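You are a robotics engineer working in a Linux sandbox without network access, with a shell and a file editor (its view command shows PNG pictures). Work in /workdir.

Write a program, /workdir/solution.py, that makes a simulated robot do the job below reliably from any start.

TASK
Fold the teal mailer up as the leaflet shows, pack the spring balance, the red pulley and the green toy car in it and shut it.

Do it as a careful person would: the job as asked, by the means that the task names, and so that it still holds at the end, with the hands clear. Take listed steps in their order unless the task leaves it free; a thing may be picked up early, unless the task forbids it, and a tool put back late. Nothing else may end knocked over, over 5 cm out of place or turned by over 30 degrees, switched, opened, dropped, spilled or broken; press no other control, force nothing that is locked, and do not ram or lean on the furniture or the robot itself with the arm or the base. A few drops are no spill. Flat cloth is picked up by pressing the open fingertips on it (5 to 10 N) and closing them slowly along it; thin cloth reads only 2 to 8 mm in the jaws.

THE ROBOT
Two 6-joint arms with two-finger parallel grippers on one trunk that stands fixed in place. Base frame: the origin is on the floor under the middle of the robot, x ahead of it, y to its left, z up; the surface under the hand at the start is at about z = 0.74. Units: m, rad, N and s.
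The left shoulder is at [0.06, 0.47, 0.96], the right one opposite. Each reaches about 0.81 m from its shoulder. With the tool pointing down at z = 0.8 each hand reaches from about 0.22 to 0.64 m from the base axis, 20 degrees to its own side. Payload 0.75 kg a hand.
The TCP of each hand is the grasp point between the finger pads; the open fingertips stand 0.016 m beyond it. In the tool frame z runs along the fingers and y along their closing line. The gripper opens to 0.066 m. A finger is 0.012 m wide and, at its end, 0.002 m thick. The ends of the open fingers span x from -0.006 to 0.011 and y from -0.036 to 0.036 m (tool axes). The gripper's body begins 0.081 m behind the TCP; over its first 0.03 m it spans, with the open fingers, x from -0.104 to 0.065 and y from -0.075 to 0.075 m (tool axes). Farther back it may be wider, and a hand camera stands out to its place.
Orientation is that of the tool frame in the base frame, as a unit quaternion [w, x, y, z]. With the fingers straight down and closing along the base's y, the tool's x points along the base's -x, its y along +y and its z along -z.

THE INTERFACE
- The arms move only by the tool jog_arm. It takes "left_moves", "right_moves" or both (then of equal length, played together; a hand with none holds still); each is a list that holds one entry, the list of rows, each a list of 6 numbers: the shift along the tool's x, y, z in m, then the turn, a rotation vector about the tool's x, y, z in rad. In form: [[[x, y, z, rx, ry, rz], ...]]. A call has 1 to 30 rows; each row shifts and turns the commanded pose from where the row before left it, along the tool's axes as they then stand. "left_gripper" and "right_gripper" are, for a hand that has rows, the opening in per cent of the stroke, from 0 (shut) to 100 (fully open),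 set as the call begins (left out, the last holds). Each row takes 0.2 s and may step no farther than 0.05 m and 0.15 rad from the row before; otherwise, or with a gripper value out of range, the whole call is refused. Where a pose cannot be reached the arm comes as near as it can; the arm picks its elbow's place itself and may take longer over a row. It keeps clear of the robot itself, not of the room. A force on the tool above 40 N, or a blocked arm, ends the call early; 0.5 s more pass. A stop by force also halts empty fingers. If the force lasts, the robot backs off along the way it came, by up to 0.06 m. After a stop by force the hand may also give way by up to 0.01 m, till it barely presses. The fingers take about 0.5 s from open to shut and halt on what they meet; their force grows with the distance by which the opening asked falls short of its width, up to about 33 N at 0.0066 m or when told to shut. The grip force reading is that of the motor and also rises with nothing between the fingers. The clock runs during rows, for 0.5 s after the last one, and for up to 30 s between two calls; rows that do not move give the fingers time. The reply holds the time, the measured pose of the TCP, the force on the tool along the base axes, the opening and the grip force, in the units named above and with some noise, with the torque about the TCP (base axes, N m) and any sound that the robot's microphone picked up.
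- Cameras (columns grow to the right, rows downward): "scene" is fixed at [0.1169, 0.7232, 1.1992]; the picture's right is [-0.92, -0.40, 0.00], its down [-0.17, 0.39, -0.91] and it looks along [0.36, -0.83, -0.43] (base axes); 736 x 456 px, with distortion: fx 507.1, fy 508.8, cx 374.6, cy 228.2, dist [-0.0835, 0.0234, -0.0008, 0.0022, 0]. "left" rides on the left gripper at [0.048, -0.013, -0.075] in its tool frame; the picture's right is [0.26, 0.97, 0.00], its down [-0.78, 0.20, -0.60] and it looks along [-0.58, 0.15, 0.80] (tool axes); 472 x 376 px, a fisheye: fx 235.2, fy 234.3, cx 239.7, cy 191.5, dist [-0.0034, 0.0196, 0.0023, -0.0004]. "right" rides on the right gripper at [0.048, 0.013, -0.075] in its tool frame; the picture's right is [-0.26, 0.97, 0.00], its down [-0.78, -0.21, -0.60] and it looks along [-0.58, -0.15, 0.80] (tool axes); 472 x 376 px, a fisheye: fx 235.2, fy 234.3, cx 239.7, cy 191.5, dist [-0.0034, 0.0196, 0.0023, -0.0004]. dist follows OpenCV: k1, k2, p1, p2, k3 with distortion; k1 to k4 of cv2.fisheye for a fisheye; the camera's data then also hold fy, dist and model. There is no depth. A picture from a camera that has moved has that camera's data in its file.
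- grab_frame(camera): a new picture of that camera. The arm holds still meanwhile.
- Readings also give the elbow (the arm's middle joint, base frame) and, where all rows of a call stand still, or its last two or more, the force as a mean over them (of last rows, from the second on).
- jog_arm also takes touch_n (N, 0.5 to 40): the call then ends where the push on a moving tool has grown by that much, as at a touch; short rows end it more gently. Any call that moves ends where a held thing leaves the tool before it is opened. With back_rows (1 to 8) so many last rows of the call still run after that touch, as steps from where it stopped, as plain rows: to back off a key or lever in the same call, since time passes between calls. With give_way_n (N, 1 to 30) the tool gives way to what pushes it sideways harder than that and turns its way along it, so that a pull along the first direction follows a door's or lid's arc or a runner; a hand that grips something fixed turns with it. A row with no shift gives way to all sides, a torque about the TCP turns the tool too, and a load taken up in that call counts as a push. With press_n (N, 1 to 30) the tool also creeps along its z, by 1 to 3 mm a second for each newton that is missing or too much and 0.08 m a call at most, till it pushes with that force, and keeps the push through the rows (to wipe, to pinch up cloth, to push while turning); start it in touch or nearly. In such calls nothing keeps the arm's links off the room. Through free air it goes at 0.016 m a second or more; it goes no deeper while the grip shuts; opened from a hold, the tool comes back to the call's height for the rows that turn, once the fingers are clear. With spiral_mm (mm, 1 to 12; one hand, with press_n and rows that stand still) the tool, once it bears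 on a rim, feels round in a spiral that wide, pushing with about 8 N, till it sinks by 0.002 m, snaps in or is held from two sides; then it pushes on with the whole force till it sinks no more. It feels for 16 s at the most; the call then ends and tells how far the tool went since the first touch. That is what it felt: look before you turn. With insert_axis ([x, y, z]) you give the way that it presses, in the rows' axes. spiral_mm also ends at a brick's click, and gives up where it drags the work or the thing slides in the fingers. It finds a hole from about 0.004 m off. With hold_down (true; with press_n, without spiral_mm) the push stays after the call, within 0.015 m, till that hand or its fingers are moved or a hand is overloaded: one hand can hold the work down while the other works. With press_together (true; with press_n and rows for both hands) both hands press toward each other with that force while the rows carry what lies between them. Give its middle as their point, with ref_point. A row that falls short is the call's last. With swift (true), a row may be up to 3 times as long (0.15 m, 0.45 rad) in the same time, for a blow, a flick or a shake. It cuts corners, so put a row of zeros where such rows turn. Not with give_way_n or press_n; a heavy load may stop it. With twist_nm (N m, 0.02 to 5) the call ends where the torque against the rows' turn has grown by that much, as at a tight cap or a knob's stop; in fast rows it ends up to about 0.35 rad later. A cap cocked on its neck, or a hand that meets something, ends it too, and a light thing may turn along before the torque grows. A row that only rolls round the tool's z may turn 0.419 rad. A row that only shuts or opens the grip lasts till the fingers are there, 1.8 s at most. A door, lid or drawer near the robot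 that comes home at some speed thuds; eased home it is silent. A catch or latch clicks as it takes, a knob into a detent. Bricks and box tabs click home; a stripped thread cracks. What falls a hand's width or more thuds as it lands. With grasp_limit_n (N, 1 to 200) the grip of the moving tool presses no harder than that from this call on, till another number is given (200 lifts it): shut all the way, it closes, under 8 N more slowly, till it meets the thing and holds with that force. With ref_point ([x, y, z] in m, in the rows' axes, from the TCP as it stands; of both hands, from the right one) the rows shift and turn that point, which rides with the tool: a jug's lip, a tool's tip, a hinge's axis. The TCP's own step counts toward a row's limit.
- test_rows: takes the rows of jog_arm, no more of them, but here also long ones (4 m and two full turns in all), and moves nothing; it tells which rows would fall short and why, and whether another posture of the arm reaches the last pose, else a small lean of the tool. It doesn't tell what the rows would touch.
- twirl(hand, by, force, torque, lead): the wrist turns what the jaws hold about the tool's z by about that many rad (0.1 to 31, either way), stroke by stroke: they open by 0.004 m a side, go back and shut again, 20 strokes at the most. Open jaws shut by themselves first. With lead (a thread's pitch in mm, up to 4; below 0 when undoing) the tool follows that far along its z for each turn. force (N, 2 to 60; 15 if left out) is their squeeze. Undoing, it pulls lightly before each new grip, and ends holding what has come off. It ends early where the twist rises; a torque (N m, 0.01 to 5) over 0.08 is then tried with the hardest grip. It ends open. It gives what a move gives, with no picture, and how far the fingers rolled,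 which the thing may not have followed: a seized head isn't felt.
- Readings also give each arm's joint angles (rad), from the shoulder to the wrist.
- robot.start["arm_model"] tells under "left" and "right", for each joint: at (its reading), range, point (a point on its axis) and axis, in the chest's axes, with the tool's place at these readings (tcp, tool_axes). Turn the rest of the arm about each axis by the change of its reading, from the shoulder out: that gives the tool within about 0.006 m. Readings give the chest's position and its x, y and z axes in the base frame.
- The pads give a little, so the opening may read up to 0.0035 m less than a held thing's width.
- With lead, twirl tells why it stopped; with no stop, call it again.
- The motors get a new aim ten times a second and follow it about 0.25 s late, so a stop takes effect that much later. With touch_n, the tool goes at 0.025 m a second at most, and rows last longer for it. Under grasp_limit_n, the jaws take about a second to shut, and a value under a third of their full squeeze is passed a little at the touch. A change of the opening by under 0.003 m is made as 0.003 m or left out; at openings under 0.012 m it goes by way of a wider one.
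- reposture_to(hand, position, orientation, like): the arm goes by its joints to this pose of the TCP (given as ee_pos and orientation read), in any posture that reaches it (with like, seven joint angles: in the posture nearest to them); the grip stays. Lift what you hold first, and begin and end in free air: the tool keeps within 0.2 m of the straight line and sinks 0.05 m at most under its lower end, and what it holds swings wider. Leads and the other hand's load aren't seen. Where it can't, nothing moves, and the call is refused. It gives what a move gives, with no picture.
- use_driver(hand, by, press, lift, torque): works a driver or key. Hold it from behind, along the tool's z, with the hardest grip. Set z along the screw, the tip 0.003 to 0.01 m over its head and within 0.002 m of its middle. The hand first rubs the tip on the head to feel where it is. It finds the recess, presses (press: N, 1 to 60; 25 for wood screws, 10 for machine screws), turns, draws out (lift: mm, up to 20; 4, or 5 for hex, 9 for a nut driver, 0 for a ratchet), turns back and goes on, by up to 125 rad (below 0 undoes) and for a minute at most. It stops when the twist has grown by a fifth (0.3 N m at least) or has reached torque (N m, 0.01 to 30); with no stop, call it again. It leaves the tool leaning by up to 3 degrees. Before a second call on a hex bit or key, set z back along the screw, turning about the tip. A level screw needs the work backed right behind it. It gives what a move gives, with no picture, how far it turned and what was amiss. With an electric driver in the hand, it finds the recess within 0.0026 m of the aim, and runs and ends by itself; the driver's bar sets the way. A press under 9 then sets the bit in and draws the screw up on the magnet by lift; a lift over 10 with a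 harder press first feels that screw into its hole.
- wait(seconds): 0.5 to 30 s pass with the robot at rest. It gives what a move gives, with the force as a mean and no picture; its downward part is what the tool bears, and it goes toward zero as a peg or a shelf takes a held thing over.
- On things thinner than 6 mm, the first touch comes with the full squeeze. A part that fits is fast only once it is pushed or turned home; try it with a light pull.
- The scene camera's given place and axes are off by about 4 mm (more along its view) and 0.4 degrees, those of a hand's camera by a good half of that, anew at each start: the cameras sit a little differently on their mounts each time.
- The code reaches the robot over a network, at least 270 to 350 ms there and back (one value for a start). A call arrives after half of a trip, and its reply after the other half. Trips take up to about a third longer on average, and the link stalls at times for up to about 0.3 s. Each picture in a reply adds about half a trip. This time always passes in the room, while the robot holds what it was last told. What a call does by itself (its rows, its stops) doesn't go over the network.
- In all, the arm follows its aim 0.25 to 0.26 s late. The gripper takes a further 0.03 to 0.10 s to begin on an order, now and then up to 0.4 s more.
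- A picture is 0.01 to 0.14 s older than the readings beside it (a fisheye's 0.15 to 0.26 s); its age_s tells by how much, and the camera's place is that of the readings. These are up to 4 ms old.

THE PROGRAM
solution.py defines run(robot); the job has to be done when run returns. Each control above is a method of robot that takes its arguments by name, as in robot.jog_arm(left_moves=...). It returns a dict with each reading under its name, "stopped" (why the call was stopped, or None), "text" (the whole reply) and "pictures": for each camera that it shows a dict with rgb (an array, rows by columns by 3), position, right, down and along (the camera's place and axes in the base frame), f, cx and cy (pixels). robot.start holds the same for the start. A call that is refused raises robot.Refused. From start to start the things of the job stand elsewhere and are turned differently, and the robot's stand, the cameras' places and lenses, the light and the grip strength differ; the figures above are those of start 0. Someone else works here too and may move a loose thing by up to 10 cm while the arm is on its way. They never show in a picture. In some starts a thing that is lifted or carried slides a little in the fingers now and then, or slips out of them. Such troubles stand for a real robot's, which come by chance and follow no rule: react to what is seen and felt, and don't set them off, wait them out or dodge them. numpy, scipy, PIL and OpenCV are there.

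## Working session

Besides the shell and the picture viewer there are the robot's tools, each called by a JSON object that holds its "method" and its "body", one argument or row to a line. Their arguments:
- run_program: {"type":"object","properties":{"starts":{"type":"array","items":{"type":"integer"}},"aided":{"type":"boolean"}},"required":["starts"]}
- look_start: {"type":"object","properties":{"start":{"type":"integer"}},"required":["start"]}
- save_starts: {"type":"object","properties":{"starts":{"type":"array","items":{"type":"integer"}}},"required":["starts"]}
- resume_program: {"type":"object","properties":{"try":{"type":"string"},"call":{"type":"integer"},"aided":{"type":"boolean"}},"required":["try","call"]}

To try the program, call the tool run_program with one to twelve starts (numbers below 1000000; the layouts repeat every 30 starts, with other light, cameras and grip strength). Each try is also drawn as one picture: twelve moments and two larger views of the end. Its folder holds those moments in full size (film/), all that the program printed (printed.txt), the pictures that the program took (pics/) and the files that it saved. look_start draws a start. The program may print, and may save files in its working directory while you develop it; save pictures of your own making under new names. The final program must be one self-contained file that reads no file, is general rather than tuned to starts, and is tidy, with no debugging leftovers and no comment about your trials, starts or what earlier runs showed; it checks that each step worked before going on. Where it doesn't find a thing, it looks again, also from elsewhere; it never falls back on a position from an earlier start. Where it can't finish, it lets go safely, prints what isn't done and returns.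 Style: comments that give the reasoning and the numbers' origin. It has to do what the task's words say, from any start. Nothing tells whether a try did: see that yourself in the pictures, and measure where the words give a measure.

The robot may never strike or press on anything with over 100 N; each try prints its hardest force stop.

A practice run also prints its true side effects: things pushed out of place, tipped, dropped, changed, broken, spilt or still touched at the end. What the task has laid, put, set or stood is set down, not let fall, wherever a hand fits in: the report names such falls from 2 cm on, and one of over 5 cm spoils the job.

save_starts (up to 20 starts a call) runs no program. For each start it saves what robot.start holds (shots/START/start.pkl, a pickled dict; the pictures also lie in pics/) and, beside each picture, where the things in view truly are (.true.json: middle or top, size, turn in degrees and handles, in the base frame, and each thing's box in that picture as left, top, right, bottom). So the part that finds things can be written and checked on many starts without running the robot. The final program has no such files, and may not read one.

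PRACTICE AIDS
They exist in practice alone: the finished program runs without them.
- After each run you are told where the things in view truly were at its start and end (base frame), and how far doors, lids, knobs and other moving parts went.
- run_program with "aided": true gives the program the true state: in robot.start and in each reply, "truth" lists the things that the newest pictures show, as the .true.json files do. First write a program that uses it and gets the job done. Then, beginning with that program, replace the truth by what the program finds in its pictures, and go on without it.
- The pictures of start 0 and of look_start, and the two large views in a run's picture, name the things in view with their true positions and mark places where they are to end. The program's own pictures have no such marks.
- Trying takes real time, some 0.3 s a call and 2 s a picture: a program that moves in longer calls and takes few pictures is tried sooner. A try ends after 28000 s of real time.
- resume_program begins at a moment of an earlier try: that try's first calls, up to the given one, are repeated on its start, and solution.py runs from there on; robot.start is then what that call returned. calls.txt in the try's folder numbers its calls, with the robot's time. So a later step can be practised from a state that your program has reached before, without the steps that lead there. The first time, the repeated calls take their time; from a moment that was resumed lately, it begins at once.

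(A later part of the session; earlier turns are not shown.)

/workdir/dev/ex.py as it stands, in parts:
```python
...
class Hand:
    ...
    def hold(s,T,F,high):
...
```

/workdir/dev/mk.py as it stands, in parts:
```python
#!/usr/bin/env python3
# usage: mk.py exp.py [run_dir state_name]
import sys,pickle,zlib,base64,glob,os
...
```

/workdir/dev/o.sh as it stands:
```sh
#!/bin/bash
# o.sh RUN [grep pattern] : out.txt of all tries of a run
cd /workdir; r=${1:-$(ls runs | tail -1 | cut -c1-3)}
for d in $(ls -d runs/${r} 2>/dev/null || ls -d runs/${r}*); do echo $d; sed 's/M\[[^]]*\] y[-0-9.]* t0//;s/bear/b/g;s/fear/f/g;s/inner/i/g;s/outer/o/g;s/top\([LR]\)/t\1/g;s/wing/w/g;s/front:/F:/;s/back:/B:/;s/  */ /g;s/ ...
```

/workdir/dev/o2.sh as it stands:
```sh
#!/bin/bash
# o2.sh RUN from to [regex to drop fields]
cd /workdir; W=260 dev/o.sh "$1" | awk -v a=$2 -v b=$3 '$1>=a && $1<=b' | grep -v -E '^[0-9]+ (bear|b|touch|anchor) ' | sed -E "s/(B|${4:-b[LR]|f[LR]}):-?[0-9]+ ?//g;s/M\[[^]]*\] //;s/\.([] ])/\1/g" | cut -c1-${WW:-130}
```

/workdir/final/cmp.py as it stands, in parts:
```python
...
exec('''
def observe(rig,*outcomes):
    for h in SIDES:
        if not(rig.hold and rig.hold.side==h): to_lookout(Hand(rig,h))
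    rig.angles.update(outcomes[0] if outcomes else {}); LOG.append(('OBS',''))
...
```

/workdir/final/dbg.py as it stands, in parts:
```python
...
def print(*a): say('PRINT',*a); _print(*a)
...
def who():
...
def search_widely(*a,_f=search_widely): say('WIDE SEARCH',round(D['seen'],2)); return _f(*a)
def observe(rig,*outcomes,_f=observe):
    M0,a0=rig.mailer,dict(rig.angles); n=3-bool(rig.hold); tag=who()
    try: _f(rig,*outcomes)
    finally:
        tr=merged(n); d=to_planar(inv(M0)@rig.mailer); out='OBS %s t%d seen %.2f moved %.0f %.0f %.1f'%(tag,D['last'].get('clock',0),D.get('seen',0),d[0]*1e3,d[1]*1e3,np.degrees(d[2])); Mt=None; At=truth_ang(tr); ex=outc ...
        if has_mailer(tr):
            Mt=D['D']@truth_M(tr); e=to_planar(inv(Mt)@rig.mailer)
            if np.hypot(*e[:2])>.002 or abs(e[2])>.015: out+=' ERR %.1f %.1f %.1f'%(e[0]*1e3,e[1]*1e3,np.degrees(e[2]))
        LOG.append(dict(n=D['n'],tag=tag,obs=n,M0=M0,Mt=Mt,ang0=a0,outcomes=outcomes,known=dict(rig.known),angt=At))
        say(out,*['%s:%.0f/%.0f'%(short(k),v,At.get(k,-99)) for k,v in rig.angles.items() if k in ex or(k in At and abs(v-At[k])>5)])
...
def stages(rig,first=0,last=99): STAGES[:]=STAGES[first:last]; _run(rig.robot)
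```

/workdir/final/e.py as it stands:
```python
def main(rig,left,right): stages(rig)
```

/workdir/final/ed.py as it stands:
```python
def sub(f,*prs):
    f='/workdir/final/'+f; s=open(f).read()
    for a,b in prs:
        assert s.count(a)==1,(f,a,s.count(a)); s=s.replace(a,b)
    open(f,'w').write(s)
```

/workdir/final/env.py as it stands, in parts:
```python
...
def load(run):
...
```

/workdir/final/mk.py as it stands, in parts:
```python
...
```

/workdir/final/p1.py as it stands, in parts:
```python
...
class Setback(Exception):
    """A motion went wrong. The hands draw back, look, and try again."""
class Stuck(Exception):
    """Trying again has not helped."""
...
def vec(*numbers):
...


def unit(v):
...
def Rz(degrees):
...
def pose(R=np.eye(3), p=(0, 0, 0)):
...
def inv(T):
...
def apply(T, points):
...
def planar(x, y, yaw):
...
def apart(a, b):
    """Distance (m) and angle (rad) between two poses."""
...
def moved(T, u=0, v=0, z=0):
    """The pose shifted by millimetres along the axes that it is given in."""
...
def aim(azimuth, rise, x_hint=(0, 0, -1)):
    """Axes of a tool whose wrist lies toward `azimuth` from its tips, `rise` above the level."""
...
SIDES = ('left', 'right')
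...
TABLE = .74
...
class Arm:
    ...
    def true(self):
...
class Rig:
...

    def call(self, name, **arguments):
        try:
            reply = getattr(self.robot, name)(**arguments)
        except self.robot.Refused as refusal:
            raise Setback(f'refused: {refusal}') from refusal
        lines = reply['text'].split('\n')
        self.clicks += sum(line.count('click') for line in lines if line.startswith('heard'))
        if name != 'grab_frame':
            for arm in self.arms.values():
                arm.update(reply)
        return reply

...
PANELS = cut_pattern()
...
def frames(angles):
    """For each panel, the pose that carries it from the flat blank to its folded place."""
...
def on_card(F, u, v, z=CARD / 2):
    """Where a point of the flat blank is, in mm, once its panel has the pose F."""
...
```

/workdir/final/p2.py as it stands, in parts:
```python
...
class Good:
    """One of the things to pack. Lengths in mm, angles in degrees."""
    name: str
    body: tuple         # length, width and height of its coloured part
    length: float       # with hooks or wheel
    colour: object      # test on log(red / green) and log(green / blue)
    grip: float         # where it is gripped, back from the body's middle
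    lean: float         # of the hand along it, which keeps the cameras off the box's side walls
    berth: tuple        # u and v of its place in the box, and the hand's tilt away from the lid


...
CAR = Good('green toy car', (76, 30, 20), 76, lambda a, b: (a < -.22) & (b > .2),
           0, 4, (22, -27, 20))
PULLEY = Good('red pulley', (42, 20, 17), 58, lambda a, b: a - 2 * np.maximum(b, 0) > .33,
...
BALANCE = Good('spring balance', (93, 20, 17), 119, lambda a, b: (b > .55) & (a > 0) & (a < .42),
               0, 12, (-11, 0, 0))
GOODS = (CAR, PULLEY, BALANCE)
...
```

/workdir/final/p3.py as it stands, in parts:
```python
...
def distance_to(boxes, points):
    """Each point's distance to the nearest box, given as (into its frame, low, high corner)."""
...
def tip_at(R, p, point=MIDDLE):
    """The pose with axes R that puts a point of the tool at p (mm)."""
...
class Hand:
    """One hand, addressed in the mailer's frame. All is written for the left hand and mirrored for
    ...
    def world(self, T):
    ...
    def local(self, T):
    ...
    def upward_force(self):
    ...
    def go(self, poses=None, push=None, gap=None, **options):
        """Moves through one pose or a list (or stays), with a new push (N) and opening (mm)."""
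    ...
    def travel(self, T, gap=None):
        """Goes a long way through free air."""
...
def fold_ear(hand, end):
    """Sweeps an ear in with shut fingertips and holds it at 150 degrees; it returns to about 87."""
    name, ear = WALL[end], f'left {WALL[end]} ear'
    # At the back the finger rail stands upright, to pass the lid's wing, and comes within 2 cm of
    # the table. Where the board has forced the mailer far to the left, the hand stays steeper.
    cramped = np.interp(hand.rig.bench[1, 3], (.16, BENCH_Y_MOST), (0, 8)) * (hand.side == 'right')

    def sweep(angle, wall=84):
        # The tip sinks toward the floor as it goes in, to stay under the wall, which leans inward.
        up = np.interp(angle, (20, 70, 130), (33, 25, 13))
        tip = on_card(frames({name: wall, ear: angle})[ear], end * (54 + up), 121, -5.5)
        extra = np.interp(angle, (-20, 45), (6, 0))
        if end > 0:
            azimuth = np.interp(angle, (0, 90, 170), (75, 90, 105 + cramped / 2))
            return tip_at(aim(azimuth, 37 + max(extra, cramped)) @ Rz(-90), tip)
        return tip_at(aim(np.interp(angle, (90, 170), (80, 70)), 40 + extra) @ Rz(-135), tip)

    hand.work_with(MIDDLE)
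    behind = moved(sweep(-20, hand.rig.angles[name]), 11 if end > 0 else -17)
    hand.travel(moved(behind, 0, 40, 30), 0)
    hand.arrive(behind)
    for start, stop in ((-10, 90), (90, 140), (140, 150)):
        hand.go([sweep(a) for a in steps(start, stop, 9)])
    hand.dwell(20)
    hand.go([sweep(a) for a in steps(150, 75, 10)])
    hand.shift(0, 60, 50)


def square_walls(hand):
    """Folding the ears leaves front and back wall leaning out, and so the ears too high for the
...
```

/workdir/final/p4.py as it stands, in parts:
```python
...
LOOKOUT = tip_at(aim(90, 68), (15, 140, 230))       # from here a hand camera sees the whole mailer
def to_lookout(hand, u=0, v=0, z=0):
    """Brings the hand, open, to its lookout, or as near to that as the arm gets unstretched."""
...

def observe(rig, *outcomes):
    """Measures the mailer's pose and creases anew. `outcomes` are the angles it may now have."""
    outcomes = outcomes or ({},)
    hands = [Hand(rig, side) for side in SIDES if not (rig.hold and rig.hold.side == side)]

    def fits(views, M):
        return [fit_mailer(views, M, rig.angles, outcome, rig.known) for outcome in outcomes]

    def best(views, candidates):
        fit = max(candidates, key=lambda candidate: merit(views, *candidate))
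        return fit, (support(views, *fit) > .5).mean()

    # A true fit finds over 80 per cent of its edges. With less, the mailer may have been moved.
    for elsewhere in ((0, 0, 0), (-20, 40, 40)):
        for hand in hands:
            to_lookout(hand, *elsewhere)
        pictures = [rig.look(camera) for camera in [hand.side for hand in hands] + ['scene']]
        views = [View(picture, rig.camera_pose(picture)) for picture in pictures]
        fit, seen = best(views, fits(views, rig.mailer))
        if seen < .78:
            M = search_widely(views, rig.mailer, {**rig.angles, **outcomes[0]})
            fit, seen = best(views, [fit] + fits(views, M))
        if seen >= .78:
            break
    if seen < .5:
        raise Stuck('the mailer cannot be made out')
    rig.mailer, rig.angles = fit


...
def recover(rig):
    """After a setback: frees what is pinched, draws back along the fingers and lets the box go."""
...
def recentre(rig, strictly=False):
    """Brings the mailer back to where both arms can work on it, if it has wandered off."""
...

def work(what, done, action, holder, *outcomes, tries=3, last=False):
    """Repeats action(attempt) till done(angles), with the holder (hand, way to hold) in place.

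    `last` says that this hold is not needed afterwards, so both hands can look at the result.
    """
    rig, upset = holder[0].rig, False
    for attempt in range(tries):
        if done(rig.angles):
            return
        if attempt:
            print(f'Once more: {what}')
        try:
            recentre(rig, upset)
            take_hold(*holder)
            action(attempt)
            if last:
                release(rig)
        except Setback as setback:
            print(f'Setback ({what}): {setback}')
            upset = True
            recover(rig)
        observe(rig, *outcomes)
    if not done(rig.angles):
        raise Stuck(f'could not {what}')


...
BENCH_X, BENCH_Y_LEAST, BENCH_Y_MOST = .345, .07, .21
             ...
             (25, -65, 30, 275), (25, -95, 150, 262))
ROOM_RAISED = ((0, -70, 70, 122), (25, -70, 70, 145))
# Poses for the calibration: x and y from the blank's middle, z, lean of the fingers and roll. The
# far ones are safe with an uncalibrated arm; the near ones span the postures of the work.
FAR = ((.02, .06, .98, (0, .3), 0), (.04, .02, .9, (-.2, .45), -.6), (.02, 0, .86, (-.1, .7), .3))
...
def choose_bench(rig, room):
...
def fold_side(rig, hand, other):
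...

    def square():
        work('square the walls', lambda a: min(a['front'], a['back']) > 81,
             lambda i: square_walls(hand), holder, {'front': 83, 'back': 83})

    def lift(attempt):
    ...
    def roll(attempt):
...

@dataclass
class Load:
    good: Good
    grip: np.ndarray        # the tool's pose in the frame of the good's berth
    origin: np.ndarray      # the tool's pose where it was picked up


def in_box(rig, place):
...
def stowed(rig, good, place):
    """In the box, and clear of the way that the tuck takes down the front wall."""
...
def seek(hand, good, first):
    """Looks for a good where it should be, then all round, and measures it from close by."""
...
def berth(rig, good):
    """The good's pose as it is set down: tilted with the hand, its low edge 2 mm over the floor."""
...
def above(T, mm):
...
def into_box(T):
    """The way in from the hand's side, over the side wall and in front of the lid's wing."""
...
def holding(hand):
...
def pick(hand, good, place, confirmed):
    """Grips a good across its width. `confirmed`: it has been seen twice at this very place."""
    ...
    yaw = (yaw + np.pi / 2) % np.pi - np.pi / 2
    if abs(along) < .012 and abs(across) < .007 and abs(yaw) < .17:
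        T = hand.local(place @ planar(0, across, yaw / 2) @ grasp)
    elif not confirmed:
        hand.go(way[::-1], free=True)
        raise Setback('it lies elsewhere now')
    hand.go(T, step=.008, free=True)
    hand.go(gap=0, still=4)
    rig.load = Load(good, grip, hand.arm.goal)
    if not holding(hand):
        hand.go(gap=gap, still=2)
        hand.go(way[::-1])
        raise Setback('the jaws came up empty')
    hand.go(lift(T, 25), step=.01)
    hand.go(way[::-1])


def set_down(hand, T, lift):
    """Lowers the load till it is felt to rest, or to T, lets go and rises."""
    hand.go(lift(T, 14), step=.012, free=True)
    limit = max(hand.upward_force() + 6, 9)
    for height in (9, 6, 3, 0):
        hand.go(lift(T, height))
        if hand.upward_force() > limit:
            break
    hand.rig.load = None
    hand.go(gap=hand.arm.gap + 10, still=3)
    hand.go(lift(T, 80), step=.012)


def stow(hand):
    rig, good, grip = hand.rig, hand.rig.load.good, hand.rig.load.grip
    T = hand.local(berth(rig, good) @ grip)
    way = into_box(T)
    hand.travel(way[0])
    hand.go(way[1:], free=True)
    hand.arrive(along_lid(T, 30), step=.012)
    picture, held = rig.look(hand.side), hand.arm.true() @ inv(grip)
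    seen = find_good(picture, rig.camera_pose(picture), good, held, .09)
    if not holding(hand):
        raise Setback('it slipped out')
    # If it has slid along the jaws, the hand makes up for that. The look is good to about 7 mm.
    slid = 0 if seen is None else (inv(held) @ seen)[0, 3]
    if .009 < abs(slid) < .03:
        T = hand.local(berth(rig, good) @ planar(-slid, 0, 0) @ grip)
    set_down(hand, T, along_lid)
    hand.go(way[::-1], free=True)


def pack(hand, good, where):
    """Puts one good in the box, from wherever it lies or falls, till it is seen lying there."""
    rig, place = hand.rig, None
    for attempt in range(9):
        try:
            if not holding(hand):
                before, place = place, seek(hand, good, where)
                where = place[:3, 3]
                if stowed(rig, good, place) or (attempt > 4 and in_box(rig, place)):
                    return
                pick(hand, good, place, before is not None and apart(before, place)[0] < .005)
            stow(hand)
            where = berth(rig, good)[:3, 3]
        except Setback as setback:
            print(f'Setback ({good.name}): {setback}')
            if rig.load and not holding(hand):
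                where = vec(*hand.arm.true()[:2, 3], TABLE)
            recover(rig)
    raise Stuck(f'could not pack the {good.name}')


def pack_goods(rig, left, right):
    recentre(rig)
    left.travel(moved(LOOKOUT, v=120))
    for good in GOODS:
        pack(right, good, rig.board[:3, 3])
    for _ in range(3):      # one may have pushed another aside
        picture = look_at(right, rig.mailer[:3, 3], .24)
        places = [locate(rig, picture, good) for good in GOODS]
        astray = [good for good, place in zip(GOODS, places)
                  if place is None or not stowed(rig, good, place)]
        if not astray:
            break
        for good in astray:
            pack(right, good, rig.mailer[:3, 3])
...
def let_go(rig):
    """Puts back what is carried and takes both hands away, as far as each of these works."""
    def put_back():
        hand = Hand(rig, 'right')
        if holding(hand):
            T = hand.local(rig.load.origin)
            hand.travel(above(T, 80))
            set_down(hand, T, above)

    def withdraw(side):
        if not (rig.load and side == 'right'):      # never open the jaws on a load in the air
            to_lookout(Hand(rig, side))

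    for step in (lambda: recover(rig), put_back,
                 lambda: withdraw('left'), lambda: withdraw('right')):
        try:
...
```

```bash
cd /workdir; cat > /tmp/r.py <<'E'
exec(open('/workdir/final/env.py').read())
def dense(near,far):
    a,b=([vec(r[i],r[j],16-r[4]) for i,j in((0,2),(1,2),(1,3),(0,3))] for r in(near,far))
    E=[*zip(a,b),*zip(a,a[1:]+a[:1]),*zip(b,b[1:]+b[:1]),(a[0]/2+a[1]/2,a[2]/2+a[3]/2)]
    return np.vstack([np.linspace(p,q,int(np.linalg.norm(p-q)/2)+2) for p,q in E])/1e3
FG=np.vstack([dense((-3,8,0,2,0),(-24,27,5,25,60)),dense((-24,27,5,25,60),(-20,20,6,26,92))])
H=np.vstack([FG,FG*(1,-1,1),dense((-22,22,-76,76,92),(-22,22,-76,76,122)),dense((22,65,-25,25,91),(22,65,-25,25,111)),dense((-102,-60,-22,22,112),(-114,-40,-22,22,160))])
def card(ang,names):
    F=frames(ang); P=[]
    for n in names:
        o=PANELS[n].outline; P+=[apply(F[n],np.c_[np.linspace(a,b,40),np.full(40,1.5)]/1e3) for a,b in zip(o,np.roll(o,1,0))]
    return cKDTree(np.vstack(P))
mir=np.outer((1,-1,1,1),(1,-1,1,1))
M=pose(Rz(-3),(.345,.21,.74)); B=pose(Rz(55),(.392,-.141,.762)); box=[(inv(B),-vec(.11,.08,.03),vec(.11,.08,0))]; goods=[(inv(pose(Rz(55),(.432,-.084,.77))),-vec(.012,.035,.01),vec(.012,.035,.014))]
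def sweep(angle,steep,high,az0=75,wall=84):
    up=np.interp(angle,(20,70,130),(33,25,13))+high*np.interp(angle,(90,130),(1,0))
    tip=on_card(frames({'back':wall,'left back ear':angle})['left back ear'],54+up,121,-5.5); extra=np.interp(angle,(-20,45),(6,0))
    return tip_at(aim(np.interp(angle,(0,90,170),(az0,90,105+steep/2)),37+max(extra,steep))@Rz(-90),tip)*mir
for steep,high in((0,0),(8,0),(0,8),(0,10),(2,8),(4,6)):
    print('steep',steep,'high',high)
    As=np.arange(-10,151,10); P=[apply(sweep(a,steep,high),H) for a in As]
    for back in(84,76): t=card({'back':back},['right wing']); print('  wing',back,np.array([t.query(p)[0].min()*1e3 for p in P]).round().astype(int))
    print('  board  ',np.array([distance_to(box,apply(M,p)).min()*1e3 for p in P]).round().astype(int))
    print('  pulley ',np.array([distance_to(goods,apply(M,p)).min()*1e3 for p in P]).round().astype(int))
E
python3 /tmp/r.py; dev/o2.sh 063_start18 205 260 xx | grep -E 'OBS|ear|!' | head -24
```

```text
steep 0 high 0
  wing 84 [15 16 17 18 17 16 15 16 18 21 21 20 19 18 16 14 11]
  wing 76 [15 15 17 20 23 25 27 28 29 30 31 30 30 28 24 21 18]
  board   [16 15 14 12 10  7  5  4  2  2  7 12 17 21 24 28 30]
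  pulley  [12  8 10  9  6  5  8 17 26 34 42 50 57 64 68 70 71]
steep 8 high 0
  wing 84 [12 11 13 13  9  7  9 13 15 16 17 18 18 18 16 14 12]
  wing 76 [13 11 11 14 17 18 20 23 25 27 28 25 21 18 14 11  8]
  board   [22 23 24 24 23 22 21 20 19 17 18 22 27 32 36 40 43]
  pulley  [17 15 18 23 23 21 23 27 33 40 47 54 62 69 75 80 85]
steep 0 high 8
  wing 84 [21 22 23 23 22 20 19 18 18 18 18 19 19 18 16 14 11]
  wing 76 [19 20 20 19 20 21 23 25 27 29 30 30 30 28 24 21 18]
  board   [24 23 22 20 17 15 13 11 10  9 11 15 19 22 24 28 30]
  pulley  [17 13 15 17 14 12 12 18 26 34 42 50 57 64 68 70 71]
steep 0 high 10
  wing 84 [23 23 24 23 22 20 18 17 17 17 17 18 18 18 16 14 11]
  wing 76 [18 19 19 18 19 21 23 25 27 28 29 30 30 28 24 21 18]
  board   [26 25 24 22 19 17 15 13 12 11 13 16 19 22 24 28 30]
  pulley  [19 15 16 19 16 14 13 19 26 34 42 50 57 63 68 70 71]
steep 2 high 8
  wing 84 [21 22 23 23 22 19 17 16 16 16 17 18 18 18 16 14 11]
  wing 76 [19 20 20 19 19 20 22 24 26 28 29 30 29 26 22 18 15]
  board   [24 23 22 20 19 18 17 16 14 13 14 18 21 25 27 31 33]
  pulley  [17 13 15 17 16 15 16 21 28 35 43 50 58 64 70 75 76]
steep 4 high 6
  wing 84 [19 20 21 21 18 15 14 15 15 16 17 18 18 18 16 14 11]
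  wing 76 [19 19 19 18 18 19 21 24 26 28 29 30 27 23 19 16 13]
  board   [22 21 21 22 21 20 19 18 17 15 16 19 24 27 31 34 37]
  pulley  [16 12 15 20 19 18 19 23 30 37 44 52 59 66 72 77 81]
221 OBS front 1218/1245 moved 3 1 -1.1 F:84/-99 fL:-4/-3
232 OBS held 731/782 moved -0 0 -0.0
235 ear90 l at[-21.3 94.1 24.8] e[-0.9 2.1 -1.4] F[-2 1 3] g0.0/19 bL:-5 fL:79 F:93
236 ear140 l at[-26.7 63.5 16.1] e[0.3 1.6 -1.3] F[-3 0 3] g0.0/19 bL:-5 fL:133 F:77
237 ear150 l at[-29.7 58.1 16.9] e[1.7 0.8 -0 ] F[4 0 -4] g0.0/19 bL:-5 fL:142 F:77
241 earback l at[-24.2 162.6 77.2] e[-0.4 1.5 -1.6] F[0 0 -4] g0.0/20 bL:-5 fL:86 F:77
245 OBS fL 735/783 moved 0 -1 0.1 F:78/77 fL:88/86
249 ear90 l at[21 93.8 24.3] e[0.6 1.8 -1.8] F[4 2 -5] g0.0/18 bL:81 fL:86 F:77
250 ear140 l at[26.9 62.5 16.3] e[-0.2 0.6 -1.1] F[1 2 1] g0.0/18 bL:133 fL:86 F:77
251 ear150 l at[31.9 57.3 16.6] e[0.5 -0.1 -0.4] F[2 1 -3] g0.0/19 bL:145 fL:86 F:77
255 earback l at[22.4 161.6 77 ] e[-1.3 0.5 -1.8] F[-1 -1 -4] g0.0/19 bL:86 F:77
```

```bash
cd /workdir; python3 - <<'E'
import sys; sys.path.insert(0,'final')
from ed import sub
sub('p3.py',
("""    # the table. Where the board has forced the mailer far to the left, the hand stays steeper.
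    cramped = np.interp(hand.rig.bench[1, 3], (.16, BENCH_Y_MOST), (0, 8)) * (hand.side == 'right')
""","""    # the table. Where the board has forced the mailer far to the left, the rail passes over its
    # corner, so the hand keeps 8 mm higher.
    cramped = np.interp(hand.rig.bench[1, 3], (.16, BENCH_Y_MOST), (0, 1))
    cramped *= hand.side == 'right' and end > 0
"""),
("""        up = np.interp(angle, (20, 70, 130), (33, 25, 13))
""","""        up = np.interp(angle, (20, 70, 130), (33, 25, 13))
        up += cramped * np.interp(angle, (90, 130), (8, 0))
"""),
("""            azimuth = np.interp(angle, (0, 90, 170), (75, 90, 105 + cramped / 2))
            return tip_at(aim(azimuth, 37 + max(extra, cramped)) @ Rz(-90), tip)
""","""            azimuth = np.interp(angle, (0, 90, 170), (75, 90, 105))
            return tip_at(aim(azimuth, 37 + max(extra, 2 * cramped)) @ Rz(-90), tip)
"""))
sub('p2.py',
("""           0, 4, (22, -27, 20))""","""           0, 6, (22, -27, 20))"""),
("""               0, 12, (-11, 0, 0))""","""               0, 18, (-11, 0, 0))"""),
("""    lean: float         # of the hand along it, which keeps the cameras off the box's side walls
""","""    lean: float         # of the hand along it: adds reach, and keeps the cameras off the side walls
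"""))
sub('p4.py',
("""def observe(rig, *outcomes):
    \"\"\"Measures the mailer's pose and creases anew. `outcomes` are the angles it may now have.\"\"\"
    outcomes = outcomes or ({},)
    hands = [Hand(rig, side) for side in SIDES if not (rig.hold and rig.hold.side == side)]
""","""def observe(rig, *outcomes, aside=0):
    \"\"\"Measures the mailer's pose and creases anew. `outcomes` are the angles it may now have.

    The free hands look from `aside` mm beyond their lookouts.
    \"\"\"
    outcomes = outcomes or ({},)
    hands = [Hand(rig, side) for side in SIDES if not rig.busy(side)]
"""),
("""    for elsewhere in ((0, 0, 0), (-20, 40, 40)):""","""    for elsewhere in ((0, aside, 0), (-20, aside + 40, 40)):"""),
("""def work(what, done, action, holder, *outcomes, tries=3, last=False):
    \"\"\"Repeats action(attempt) till done(angles), with the holder (hand, way to hold) in place.

    `last` says that this hold is not needed afterwards, so both hands can look at the result.
""","""def work(what, done, action, holder, *outcomes, enough=None, tries=3, last=False):
    \"\"\"Repeats action(attempt) till done(angles), with the holder (hand, way to hold) in place.

    Once it has been tried, enough(angles) will do, if given. `last` says that this hold is not
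    needed afterwards, so both hands can look at the result.
"""),
("""        observe(rig, *outcomes)
    if not done""","""        observe(rig, *outcomes)
        done = enough or done
    if not done"""),
("""    def square():
        work('square the walls', lambda a: min(a['front'], a['back']) > 81,
             lambda i: square_walls(hand), holder, {'front': 83, 'back': 83})
""","""    def square():       # one push takes the walls from 76 to 82 degrees, and more add little
        work('square the walls', lambda a: min(a['front'], a['back']) > 80.5,
             lambda i: square_walls(hand), holder, {'front': 83, 'back': 83},
             enough=lambda a: min(a['front'], a['back']) > 77)
"""),
("""ROOM_RAISED = ((0, -70, 70, 122), (25, -70, 70, 145))
""","""ROOM_RAISED = ((0, -70, 70, 122), (25, -70, 70, 145))
ROOM_BOX = ((0, -62, 62, 98),)
"""),
("""@dataclass
class Load:
    good: Good
    grip: np.ndarray        # the tool's pose in the frame of the good's berth
    origin: np.ndarray      # the tool's pose where it was picked up
""","""ASIDE = 120     # mm beyond its lookout, the left hand leaves the box to the right one


@dataclass
class Load:
    good: Good
    grip: np.ndarray        # the tool's pose in the frame of the good's berth
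    way: list               # its poses in the base frame, down to where the good was picked up
"""),
("""    rig.load = Load(good, grip, hand.arm.goal)
    if not holding(hand):
        hand.go(gap=gap, still=2)
        hand.go(way[::-1])
        raise Setback('the jaws came up empty')
    hand.go(lift(T, 25), step=.01)
    hand.go(way[::-1])


def set_down(hand, T, lift):
    \"\"\"Lowers the load till it is felt to rest, or to T, lets go and rises.\"\"\"
    hand.go(lift(T, 14), step=.012, free=True)
    limit = max(hand.upward_force() + 6, 9)
    for height in (9, 6, 3, 0):
        hand.go(lift(T, height))
        if hand.upward_force() > limit:
            break
    hand.rig.load = None
    hand.go(gap=hand.arm.gap + 10, still=3)
    hand.go(lift(T, 80), step=.012)


def stow(hand):
    rig, good, grip = hand.rig, hand.rig.load.good, hand.rig.load.grip
    T = hand.local(berth(rig, good) @ grip)
    way = into_box(T)
    hand.travel(way[0])
    hand.go(way[1:], free=True)
""","""    rig.load = Load(good, grip, [hand.world(step) for step in way + [T]])
    if not holding(hand):
        hand.go(gap=gap, still=2)
        hand.go(way[::-1])
        raise Setback('the jaws came up empty')
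    hand.go(lift(T, 25), step=.01)
    hand.go(way[::-1])


def set_down(hand, way, T):
    \"\"\"Lowers the load from the way's end till it is felt to rest, or to T; lets go and leaves.\"\"\"
    def over(mm):
        return moved(T, *mm * unit(way[-1][:3, 3] - T[:3, 3]))

    hand.go(over(14), step=.012, free=True)
    limit = max(hand.upward_force() + 6, 9)
    for height in (9, 6, 3, 0):
        hand.go(over(height))
        if hand.upward_force() > limit:
            break
    hand.rig.load = None
    hand.go(gap=hand.arm.gap + 10, still=3)
    hand.go(way[-1], step=.012)
    hand.go(way[::-1], free=True)


def put_back(hand):
    \"\"\"Returns what the hand carries to where it was picked up.\"\"\"
    if holding(hand):
        *way, T = map(hand.local, hand.rig.load.way)
        hand.travel(way[0])
        hand.go(way, free=True)
        set_down(hand, way, T)


def stow(hand):
    rig, good, grip = hand.rig, hand.rig.load.good, hand.rig.load.grip
    T, box = hand.local(berth(rig, good) @ grip), rig.mailer
    way = into_box(T)
    hand.travel(way[0])
    observe(rig, aside=ASIDE)
    if apart(box, rig.mailer)[0] > .008:
        raise Setback('the box has been moved')
    rig.mailer = box        # as measured from close by
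    hand.go(way[1:], free=True)
"""),
("""        T = hand.local(berth(rig, good) @ planar(-slid, 0, 0) @ grip)
    set_down(hand, T, along_lid)
    hand.go(way[::-1], free=True)


def pack(hand, good, where):
    \"\"\"Puts one good in the box, from wherever it lies or falls, till it is seen lying there.\"\"\"
    rig, place = hand.rig, None
    for attempt in range(9):
        try:
            if not holding(hand):
                before, place = place, seek(hand, good, where)
                where = place[:3, 3]
                if stowed(rig, good, place) or (attempt > 4 and in_box(rig, place)):
                    return
                pick(hand, good, place, before is not None and apart(before, place)[0] < .005)
            stow(hand)
            where = berth(rig, good)[:3, 3]
        except Setback as setback:
            print(f'Setback ({good.name}): {setback}')
            if rig.load and not holding(hand):
                where = vec(*hand.arm.true()[:2, 3], TABLE)
            recover(rig)
    raise Stuck(f'could not pack the {good.name}')


def pack_goods(rig, left, right):
    recentre(rig)
    left.travel(moved(LOOKOUT, v=120))
""","""        T = hand.local(berth(rig, good) @ planar(-slid, 0, 0) @ grip)
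    set_down(hand, into_box(T), T)


def bring_box(rig):
    \"\"\"The right shoulder meets its stop at the berths once the box lies beyond y = 0.11.\"\"\"
    choose_bench(rig, ROOM_BOX)
    recentre(rig, strictly=rig.mailer[1, 3] > .09)
    to_lookout(Hand(rig, 'left'), v=ASIDE)


def pack(hand, good, where):
    \"\"\"Puts one good in the box, from wherever it lies or falls, till it is seen lying there.\"\"\"
    rig, place = hand.rig, None
    for attempt in range(9):
        try:
            put_back(hand)
            before, place = place, seek(hand, good, where)
            where = place[:3, 3]
            if stowed(rig, good, place) or (attempt > 4 and in_box(rig, place)):
                return
            pick(hand, good, place, before is not None and apart(before, place)[0] < .005)
            stow(hand)
            where = berth(rig, good)[:3, 3]
        except Setback as setback:
            print(f'Setback ({good.name}): {setback}')
            if rig.load and not holding(hand):
                where = vec(*hand.arm.true()[:2, 3], TABLE)
            recover(rig)
            put_back(hand)
            observe(rig)
            bring_box(rig)
    raise Stuck(f'could not pack the {good.name}')


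def pack_goods(rig, left, right):
    put_back(right)
    bring_box(rig)
"""),
("""    def put_back():
        hand = Hand(rig, 'right')
        if holding(hand):
            T = hand.local(rig.load.origin)
            hand.travel(above(T, 80))
            set_down(hand, T, above)

    def withdraw(side):
        if not (rig.load and side == 'right'):      # never open the jaws on a load in the air
            to_lookout(Hand(rig, side))

    for step in (lambda: recover(rig), put_back,
""","""    def withdraw(side):
        if not rig.busy(side):      # never open the jaws on a load in the air
            to_lookout(Hand(rig, side))

    for step in (lambda: recover(rig), lambda: put_back(Hand(rig, 'right')),
"""))
sub('p4.py',("""        try:
            put_back(hand)
            before, place""","""        try:
            before, place"""))
sub('p1.py',("""    def call(self, name, **arguments):""","""    def busy(self, side):
        return bool(self.hold and self.hold.side == side or self.load and side == 'right')

    def call(self, name, **arguments):"""))
sub('dbg.py',("def observe(rig,*outcomes,_f=observe):\n    M0,a0=rig.mailer,dict(rig.angles); n=3-bool(rig.hold); tag=who()\n    try: _f(rig,*outcomes)","def observe(rig,*outcomes,_f=observe,**kw):\n    M0,a0=rig.mailer,dict(rig.angles); n=3-sum(map(rig.busy,SIDES)); tag=who()\n    try: _f(rig,*outcomes,**kw)"))
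E
python3 final/lint.py | grep -v 'unused local'; sed -i 's/def observe(rig,\*outcomes):/def observe(rig,*outcomes,aside=0):/; s/if not(rig.hold and rig.hold.side==h): to_lookout(Hand(rig,h))/if not rig.busy(h): to_lookout(Hand(rig,h),v=aside)/' final/cmp.py; python3 final/cmp.py 0.07 | grep -E 'new|Err|File|^[0-9]' | grep -E 'set_down|stow|pick|bring|Err|File|^[0-9]' | head -20; grep -E "== state" runs/064_start18/out.txt
```

```text
unused globals {'run', 'name'}
stored never read set()
536 541
  new r n14 [ 456 -249  854] [ 40   3  30  -4   0 -50] g76 p[0. 0. 0.]  ['travel', 'pick']
  new r n3 [ 456 -249  809] [ 40   3  30  -4   0 -50] g-1 p[0. 0. 0.]  ['arrive', 'pick']
  new r n4 [ 456 -249  784] [ 40   3  30  -4   0 -50] g-1 p[0. 0. 0.]  ['pick', 'pack']
  new r n5 [ 456 -249  784] [ 40   3  30  -4   0 -50] g0 p[0. 0. 0.]  ['pick', 'pack']
  new r n3 [ 456 -249  809] [ 40   3  30  -4   0 -50] g-1 p[0. 0. 0.]  ['pick', 'pack']
  new r n2 [355  44 784] [-47  17   0   5 -17 -47] g-1 p[0. 0. 0.]  ['set_down', 'stow']
  new r n1 [356  44 779] [-47  17   0   5 -17 -47] g-1 p[0. 0. 0.]  ['set_down', 'stow']
  new r n1 [357  44 777] [-47  17   0   5 -17 -47] g-1 p[0. 0. 0.]  ['set_down', 'stow']
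  new r n17 [ 398 -288  854] [ 40   9  30 -12   0 -48] g61 p[0. 0. 0.]  ['travel', 'pick']
  new r n3 [ 398 -288  809] [ 40   9  30 -12   0 -48] g-1 p[0. 0. 0.]  ['arrive', 'pick']
  new r n4 [ 398 -288  784] [ 40   9  30 -12   0 -48] g-1 p[0. 0. 0.]  ['pick', 'pack']
  new r n5 [ 398 -288  784] [ 40   9  30 -12   0 -48] g0 p[0. 0. 0.]  ['pick', 'pack']
  new r n3 [ 398 -288  809] [ 40   9  30 -12   0 -48] g-1 p[0. 0. 0.]  ['pick', 'pack']
  new r n2 [334  67 781] [-50   0   0  15   0 -48] g-1 p[0. 0. 0.]  ['set_down', 'stow']
  new r n1 [334  67 776] [-50   0   0  15   0 -48] g-1 p[0. 0. 0.]  ['set_down', 'stow']
  new r n1 [334  67 773] [-50   0   0  15   0 -48] g-1 p[0. 0. 0.]  ['set_down', 'stow']
41 == state look_round
75 == state lay_out
164 == state fold_walls
312 == state fold_ears
447 == state fold_right_wall
543 == state fold_left_wall
681 == state fold_flaps
831 == state end
```

```bash
cd /workdir; cat > final/e1.py <<'E'
def main(rig,left,right): stages(rig,7)
E
python3 final/mk.py e1.py 064_start18 fold_flaps
```

```text
resume 064_start18 call 681
```

{"method": "resume_program", "body": {
  "try": "064_start18",
  "call": 681,
  "aided": true
}}

```text
start 18: the program ran to its end; ended at 1901 s after 183 calls; force stops 0; side effects: none; picture: runs/065_start18/film.png
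truly, at the start (base frame, m): teal mailer middle [0.361, 0.218, 0.741], turned -105.0 degrees; spring balance middle [0.391, -0.142, 0.77], turned -35.0 degrees; teal mailer inside top [0.365, 0.217, 0.743], turned -105.0 degrees; red pulley middle [0.429, -0.083, 0.77], turned -35.0 degrees; green toy car middle [0.349, -0.198, 0.774], turned -35.0 degrees; green car rear left wheel middle [0.336, -0.177, 0.768], turned to 0.0 degrees (shut 0.0, open 360.0); goods board middle [0.388, -0.14, 0.754], turned -35.0 degrees; green car front left wheel middle [0.374, -0.203, 0.768], turned to 0.0 degrees (shut 0.0, open 360.0); teal mailer front wall middle [0.281, 0.24, 0.741], turned to 0.0 degrees (shut 90.0, open 0.0); teal mailer back wall middle [0.442, 0.197, 0.741], turned to -0.0 degrees (shut 90.0, open 0.0); teal mailer left outer wall middle [0.392, 0.332, 0.741], turned to -0.0 degrees (shut 90.0, open 0.0); teal mailer right inner wall middle [0.313, 0.042, 0.741], turned to 0.0 degrees (shut 90.0, open 0.0); teal mailer left front ear middle [0.31, 0.345, 0.741], turned to -0.0 degrees (shut 90.0, open 0.0); teal mailer right outer wall middle [0.33, 0.105, 0.741], turned to -0.0 degrees (shut 90.0, open 0.0); teal mailer right front ear middle [0.253, 0.135, 0.741], turned to -0.0 degrees (shut 90.0, open 0.0); teal mailer left back ear middle [0.469, 0.302, 0.741], turned to 0.0 degrees (shut 90.0, open 0.0)
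truly, at the end (base frame, m): teal mailer left wall top middle [0.339, 0.179, 0.801], turned to 88.7 degrees (shut 90.0, open 0.0); teal mailer right wall top middle [0.339, 0.009, 0.801], turned to 88.0 degrees (shut 90.0, open 0.0); teal mailer left lid wing middle [0.34, 0.171, 0.777], turned to 91.3 degrees (shut 90.0, open 0.0); teal mailer left outer wall middle [0.34, 0.183, 0.771], turned to 89.5 degrees (shut 90.0, open 0.0); teal mailer left inner wall middle [0.339, 0.176, 0.772], turned to 90.6 degrees (shut 90.0, open 0.0); teal mailer right lid wing middle [0.34, 0.018, 0.777], turned to 92.5 degrees (shut 90.0, open 0.0); teal mailer right outer wall middle [0.339, 0.006, 0.771], turned to 89.5 degrees (shut 90.0, open 0.0); teal mailer right inner wall middle [0.339, 0.013, 0.772], turned to 91.3 degrees (shut 90.0, open 0.0); teal mailer lid middle [0.34, 0.094, 0.798], turned to 91.4 degrees (shut 90.0, open 0.0); goods board middle [0.388, -0.14, 0.754], turned -35.0 degrees; teal mailer back wall middle [0.393, 0.094, 0.771], turned to 91.1 degrees (shut 90.0, open 0.0); teal mailer front wall middle [0.285, 0.094, 0.771], turned to 89.3 degrees (shut 90.0, open 0.0); mailer leaflet middle [0.732, 0.081, 0.873], turned -99.0 degrees
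truly, parts that move: green car rear left wheel turns from 0 (shut) to 360 (open) degrees: 0 at the start, -141.3 to 0 on the way, -141.3 at the end; green car front left wheel turns from 0 (shut) to 360 (open) degrees: 0 at the start, -134.3 to 0 on the way, -134.3 at the end; teal mailer front wall turns from 90 (shut) to 0 (open) degrees: 0 at the start, 0 to 139.7 on the way, 89.3 at the end; teal mailer back wall turns from 90 (shut) to 0 (open) degrees: -0 at the start, -0.2 to 91.3 on the way, 91.1 at the end; teal mailer left outer wall turns from 90 (shut) to 0 (open) degrees: -0 at the start, -0.1 to 90.5 on the way, 89.5 at the end; teal mailer right inner wall turns from 90 (shut) to 0 (open) degrees: 0 at the start, -0.1 to 111 on the way, 91.3 at the end; teal mailer left front ear turns from 90 (shut) to 0 (open) degrees: -0 at the start, -30.6 to 148 on the way, 89.5 at the end; teal mailer right outer wall turns from 90 (shut) to 0 (open) degrees: -0 at the start, -4.7 to 92.3 on the way, 89.5 at the end
The goods are packed and the lid is seen shut, at 91 degrees.
```

```bash
cd /workdir; W=170 dev/o.sh 065_start18 'OBS|PRINT|BENCH|Error|GOOD|!|state|tuck_in|press_lid'
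```

```text
runs/065_start18
681 BENCH [345. 91.2 0. ] board [394.9 -142.8 55.7]
689 OBS take_hold<recentre t1541 seen 0.99 moved -1 -1 0.2 ERR 0.7 -3.4 0.5
699 OBS recentre<bring_box t1558 seen 0.99 moved 0 0 -0.2
702 GOOD green toy car locate<seek [8. -288. 22.] rel err [-3. -1.] 0 0
704 GOOD green toy car locate<seek [7. -289. 22.] rel err [-3. -2.] 0 0
708 GOOD green toy car pick<pack [6. -285. 22.] rel [-3. 2. -1.] err [-6. -0.] -1 0
715 OBS stow<pack t1590 seen 0.99 moved 1 -2 0.3 ERR 0.1 -3.8 0.5
720 GOOD green toy car stow<pack [11. -32. 36.] rel [3. -2. -0.] err [-5. -2.] -1 20
731 GOOD green toy car locate<seek [13. -33. 22.] rel err [-3. 9.] 1 0
731 GOOD green toy car locate<seek [21. -31. 3.] rel err [-2. 1.] 0 0
733 GOOD green toy car locate<seek [12. -33. 22.] rel err [-3. 10.] 0 0
733 GOOD green toy car locate<seek [20. -31. 3.] rel err [-2. 2.] 0 0
735 GOOD red pulley locate<seek [92. -174. 22.] rel err [2. 0.] -3 0
737 GOOD red pulley locate<seek [91. -175. 22.] rel err [2. -1.] -2 0
741 GOOD red pulley pick<pack [86. -179. 22.] rel [1. 6. 4.] err [0. -7.] 1 0
749 OBS stow<pack t1656 seen 0.99 moved 1 -2 0.3 ERR 0.2 -3.8 0.4
753 GOOD red pulley stow<pack None
764 GOOD red pulley locate<seek [14. 38. 22.] rel err [8. -12.] -1 0
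764 GOOD red pulley locate<seek [27. 42. 3.] rel err [3. 1.] -1 0
766 GOOD red pulley locate<seek [13. 39. 22.] rel err [7. -13.] -1 0
766 GOOD red pulley locate<seek [27. 42. 3.] rel err [2. 1.] 0 0
768 GOOD spring balance locate<seek [48. -231. 22.] rel err [-5. -2.] 1 0
770 GOOD spring balance locate<seek [49. -231. 22.] rel err [-3. -1.] 0 0
773 GOOD spring balance pick<pack [49. -231. 22.] rel [-0. -0. -0.] err [-4. -1.] 0 0
780 OBS stow<pack t1717 seen 0.99 moved 1 -3 0.2 ERR 0.1 -3.6 0.4
785 GOOD spring balance stow<pack [-10. -14. 34.] rel [14. 1. 2.] err [-17. 1.] 2 0
796 GOOD spring balance locate<seek [-18. 10. 22.] rel err [-6. 9.] 2 0
796 GOOD spring balance locate<seek [-10. 12. 3.] rel err [-4. 1.] 1 0
798 GOOD spring balance locate<seek [-24. 9. 22.] rel err [-7. 14.] 1 0
798 GOOD spring balance locate<seek [-9. 12. 3.] rel err [-4. -0.] 2 0
800 GOOD green toy car locate<pack_goods [11. -37. 22.] rel err [2. 12.] 0 0
800 GOOD green toy car locate<pack_goods [19. -38. 3.] rel err [0. 4.] 0 0
800 GOOD red pulley locate<pack_goods [16. 38. 22.] rel err [8. -10.] 1 0
800 GOOD red pulley locate<pack_goods [26. 43. 3.] rel err [1. 0.] 0 0
800 GOOD spring balance locate<pack_goods [-17. 10. 22.] rel err [-6. 7.] 2 0
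800 GOOD spring balance locate<pack_goods [-10. 13. 3.] rel err [-4. 0.] 1 0
806 OBS pack_goods<carry_out t1770 seen 0.99 moved 0 -0 -0.1
806 == state pack_goods
818 OBS take_hold<work t1787 seen 0.99 moved 1 -1 0.3 ERR 0.2 -3.3 0.4
829 OBS work<shut t1812 seen 0.96 moved -1 -1 -0.3 ERR -0.5 -4.3 0.1 lid:13/12 tuck:49/55
830 travel<tuck_in l at[13.1 6.6 228.6] e[-4. 1.2 0.1] F[-5 4 -1] g35.2/0 
831 arrive<tuck_in l at[23.8 -4.5 187.9] e[2.1 -0.8 2.2] F[2 0 2] g35.2/0 
833 tuck_in<shut l at[19.9 -5.7 168.3] e[-0.2 -0.7 1.1] F[0 0 4] g39.2/0 
834 tuck_in<shut l at[20.4 -6.6 158.1] e[-0.4 -1.6 1.4] F[0 0 6] g39.2/1 
835 tuck_in<shut l at[19.9 -6.4 152.8] e[-1.1 -1.4 2.1] F[-2 1 6] g35.5/0 
836 tuck_in<shut l at[20.5 -6.7 147.7] e[-0.5 -1.7 1.7] F[-1 0 7] g30.0/1 
837 tuck_in<shut l at[4.6 -7.6 139.2] e[-3. -2.6 1.5] F[3 -5 2] g29.6/0 
838 tuck_in<shut l at[-6. -7.8 129.6] e[-2.1 -2.8 2.2] F[1 -4 2] g30.0/1 
839 tuck_in<shut l at[-15.2 -8.3 118.1] e[-2. -3.3 2.9] F[1 -4 3] g31.4/2 
840 tuck_in<shut l at[-23.4 -8.9 104.3] e[-3.4 -3.9 2.4] F[-2 0 7] g32.9/3 
841 tuck_in<shut l at[-27.3 -8.8 95.5] e[-4.5 -3.8 2.3] F[-2 -1 6] g34.4/3 
842 tuck_in<shut l at[-28.8 -8.7 85. ] e[-4.4 -3.7 0.6] F[0 -1 5] g36.3/4 
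843 tuck_in<shut l at[-30.2 -8.5 76.1] e[-5.1 -3.5 0.6] F[-3 1 7] g38.1/3 
844 tuck_in<shut l at[-38.2 1.8 80.4] e[3.4 1.8 1.1] F[0 3 2] g56.6/1 
851 press_lid<shut l at[-43.5 2.1 77.4] e[0.6 2.1 0.5] F[-1 4 2] g56.2/0 
852 press_lid<shut l at[-44.4 2.1 74. ] e[0.7 2.1 0.6] F[-3 3 2] g56.2/0 
853 press_lid<shut l at[-44.3 1.9 68.2] e[1.1 1.9 0.4] F[-2 5 4] g55.9/0 
854 press_lid<shut l at[-43.3 1.5 67.1] e[2.1 1.5 -0.7] F[-3 5 6] g55.5/0 
855 press_lid<shut l at[-42.6 0.9 66.7] e[2.8 0.9 -1.1] F[2 -2 13] g55.1/0 
856 press_lid<shut l at[-43. 1.2 66.9] e[2.4 1.2 -1. ] F[2 -2 13] g55.5/0 
858 press_lid<shut l at[-45.4 2.2 67.8] e[-0.1 2.2 -0. ] F[1 -1 -3] g55.9/0 
859 press_lid<shut l at[-46.3 2. 78.1] e[-0.9 2. -1.7] F[0 0 -3] g55.9/0 
860 press_lid<shut l at[-47. 2.6 138.1] e[-1.7 2.6 -1.7] F[1 1 -3] g55.9/0 
864 OBS work<shut_lid t1899 seen 0.99 moved -3 4 0.1 ERR -1.4 -2.2 -0.4 lid:91/91 tuck:98/88
864 == state shut_lid
864 PRINT The goods are packed and the lid is seen shut, at 91 degrees.
864 == state end
```

View /workdir/runs/065_start18/film.png

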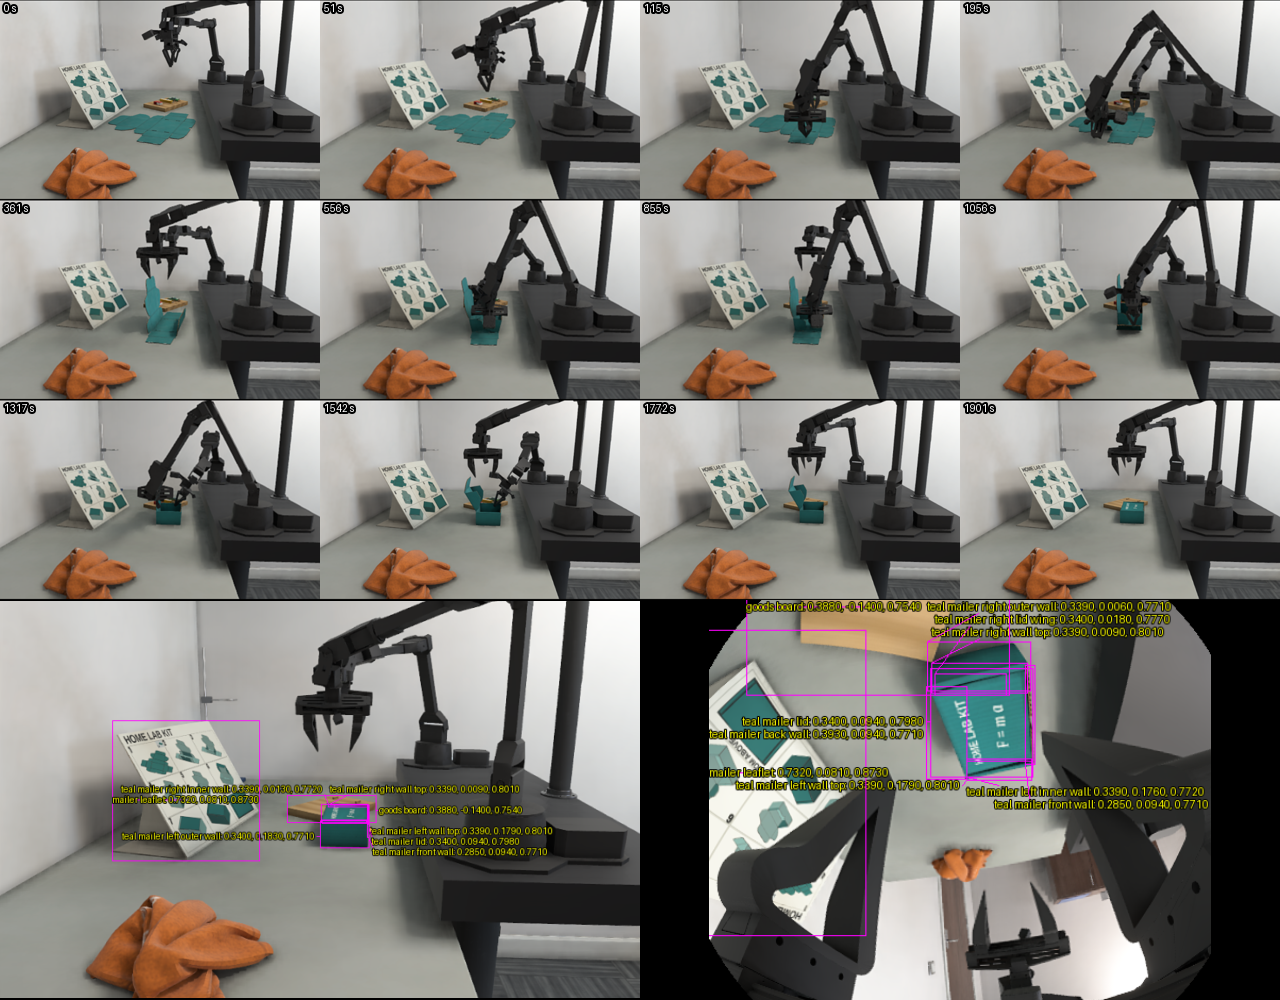

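```bash
cd /workdir; cat > /tmp/v.py <<'E'
exec(open('/workdir/final/env.py').read())
L=load('065_start18'); ims=[r['pic']['rgb'] for r in L if 'pic' in r and r['n'] in(708,720,741,753,773,785)]
cv2.imwrite('/workdir/dev/z.png',np.vstack([np.hstack(ims[0::2]),np.hstack(ims[1::2])])[...,::-1])
E
python3 /tmp/v.py; grep -h slid runs/06[03]*/out.txt | awk '{printf "%s ",$3}'
```

```text
-2.0 -3.6 -12.4 -3.5 0.0 -6.0 -1.5 -4.5 -9.5 -5.0 -8.0 -5.9 2.0 -1.0 -5.8 -3.5 -2.9 -3.0 -3.5 -7.8 -5.0 -4.0 -6.0 -6.5 2.5 -8.4 -7.1 -3.5 -9.0 -10.5 -3.0 -3.0 -8.5 
```

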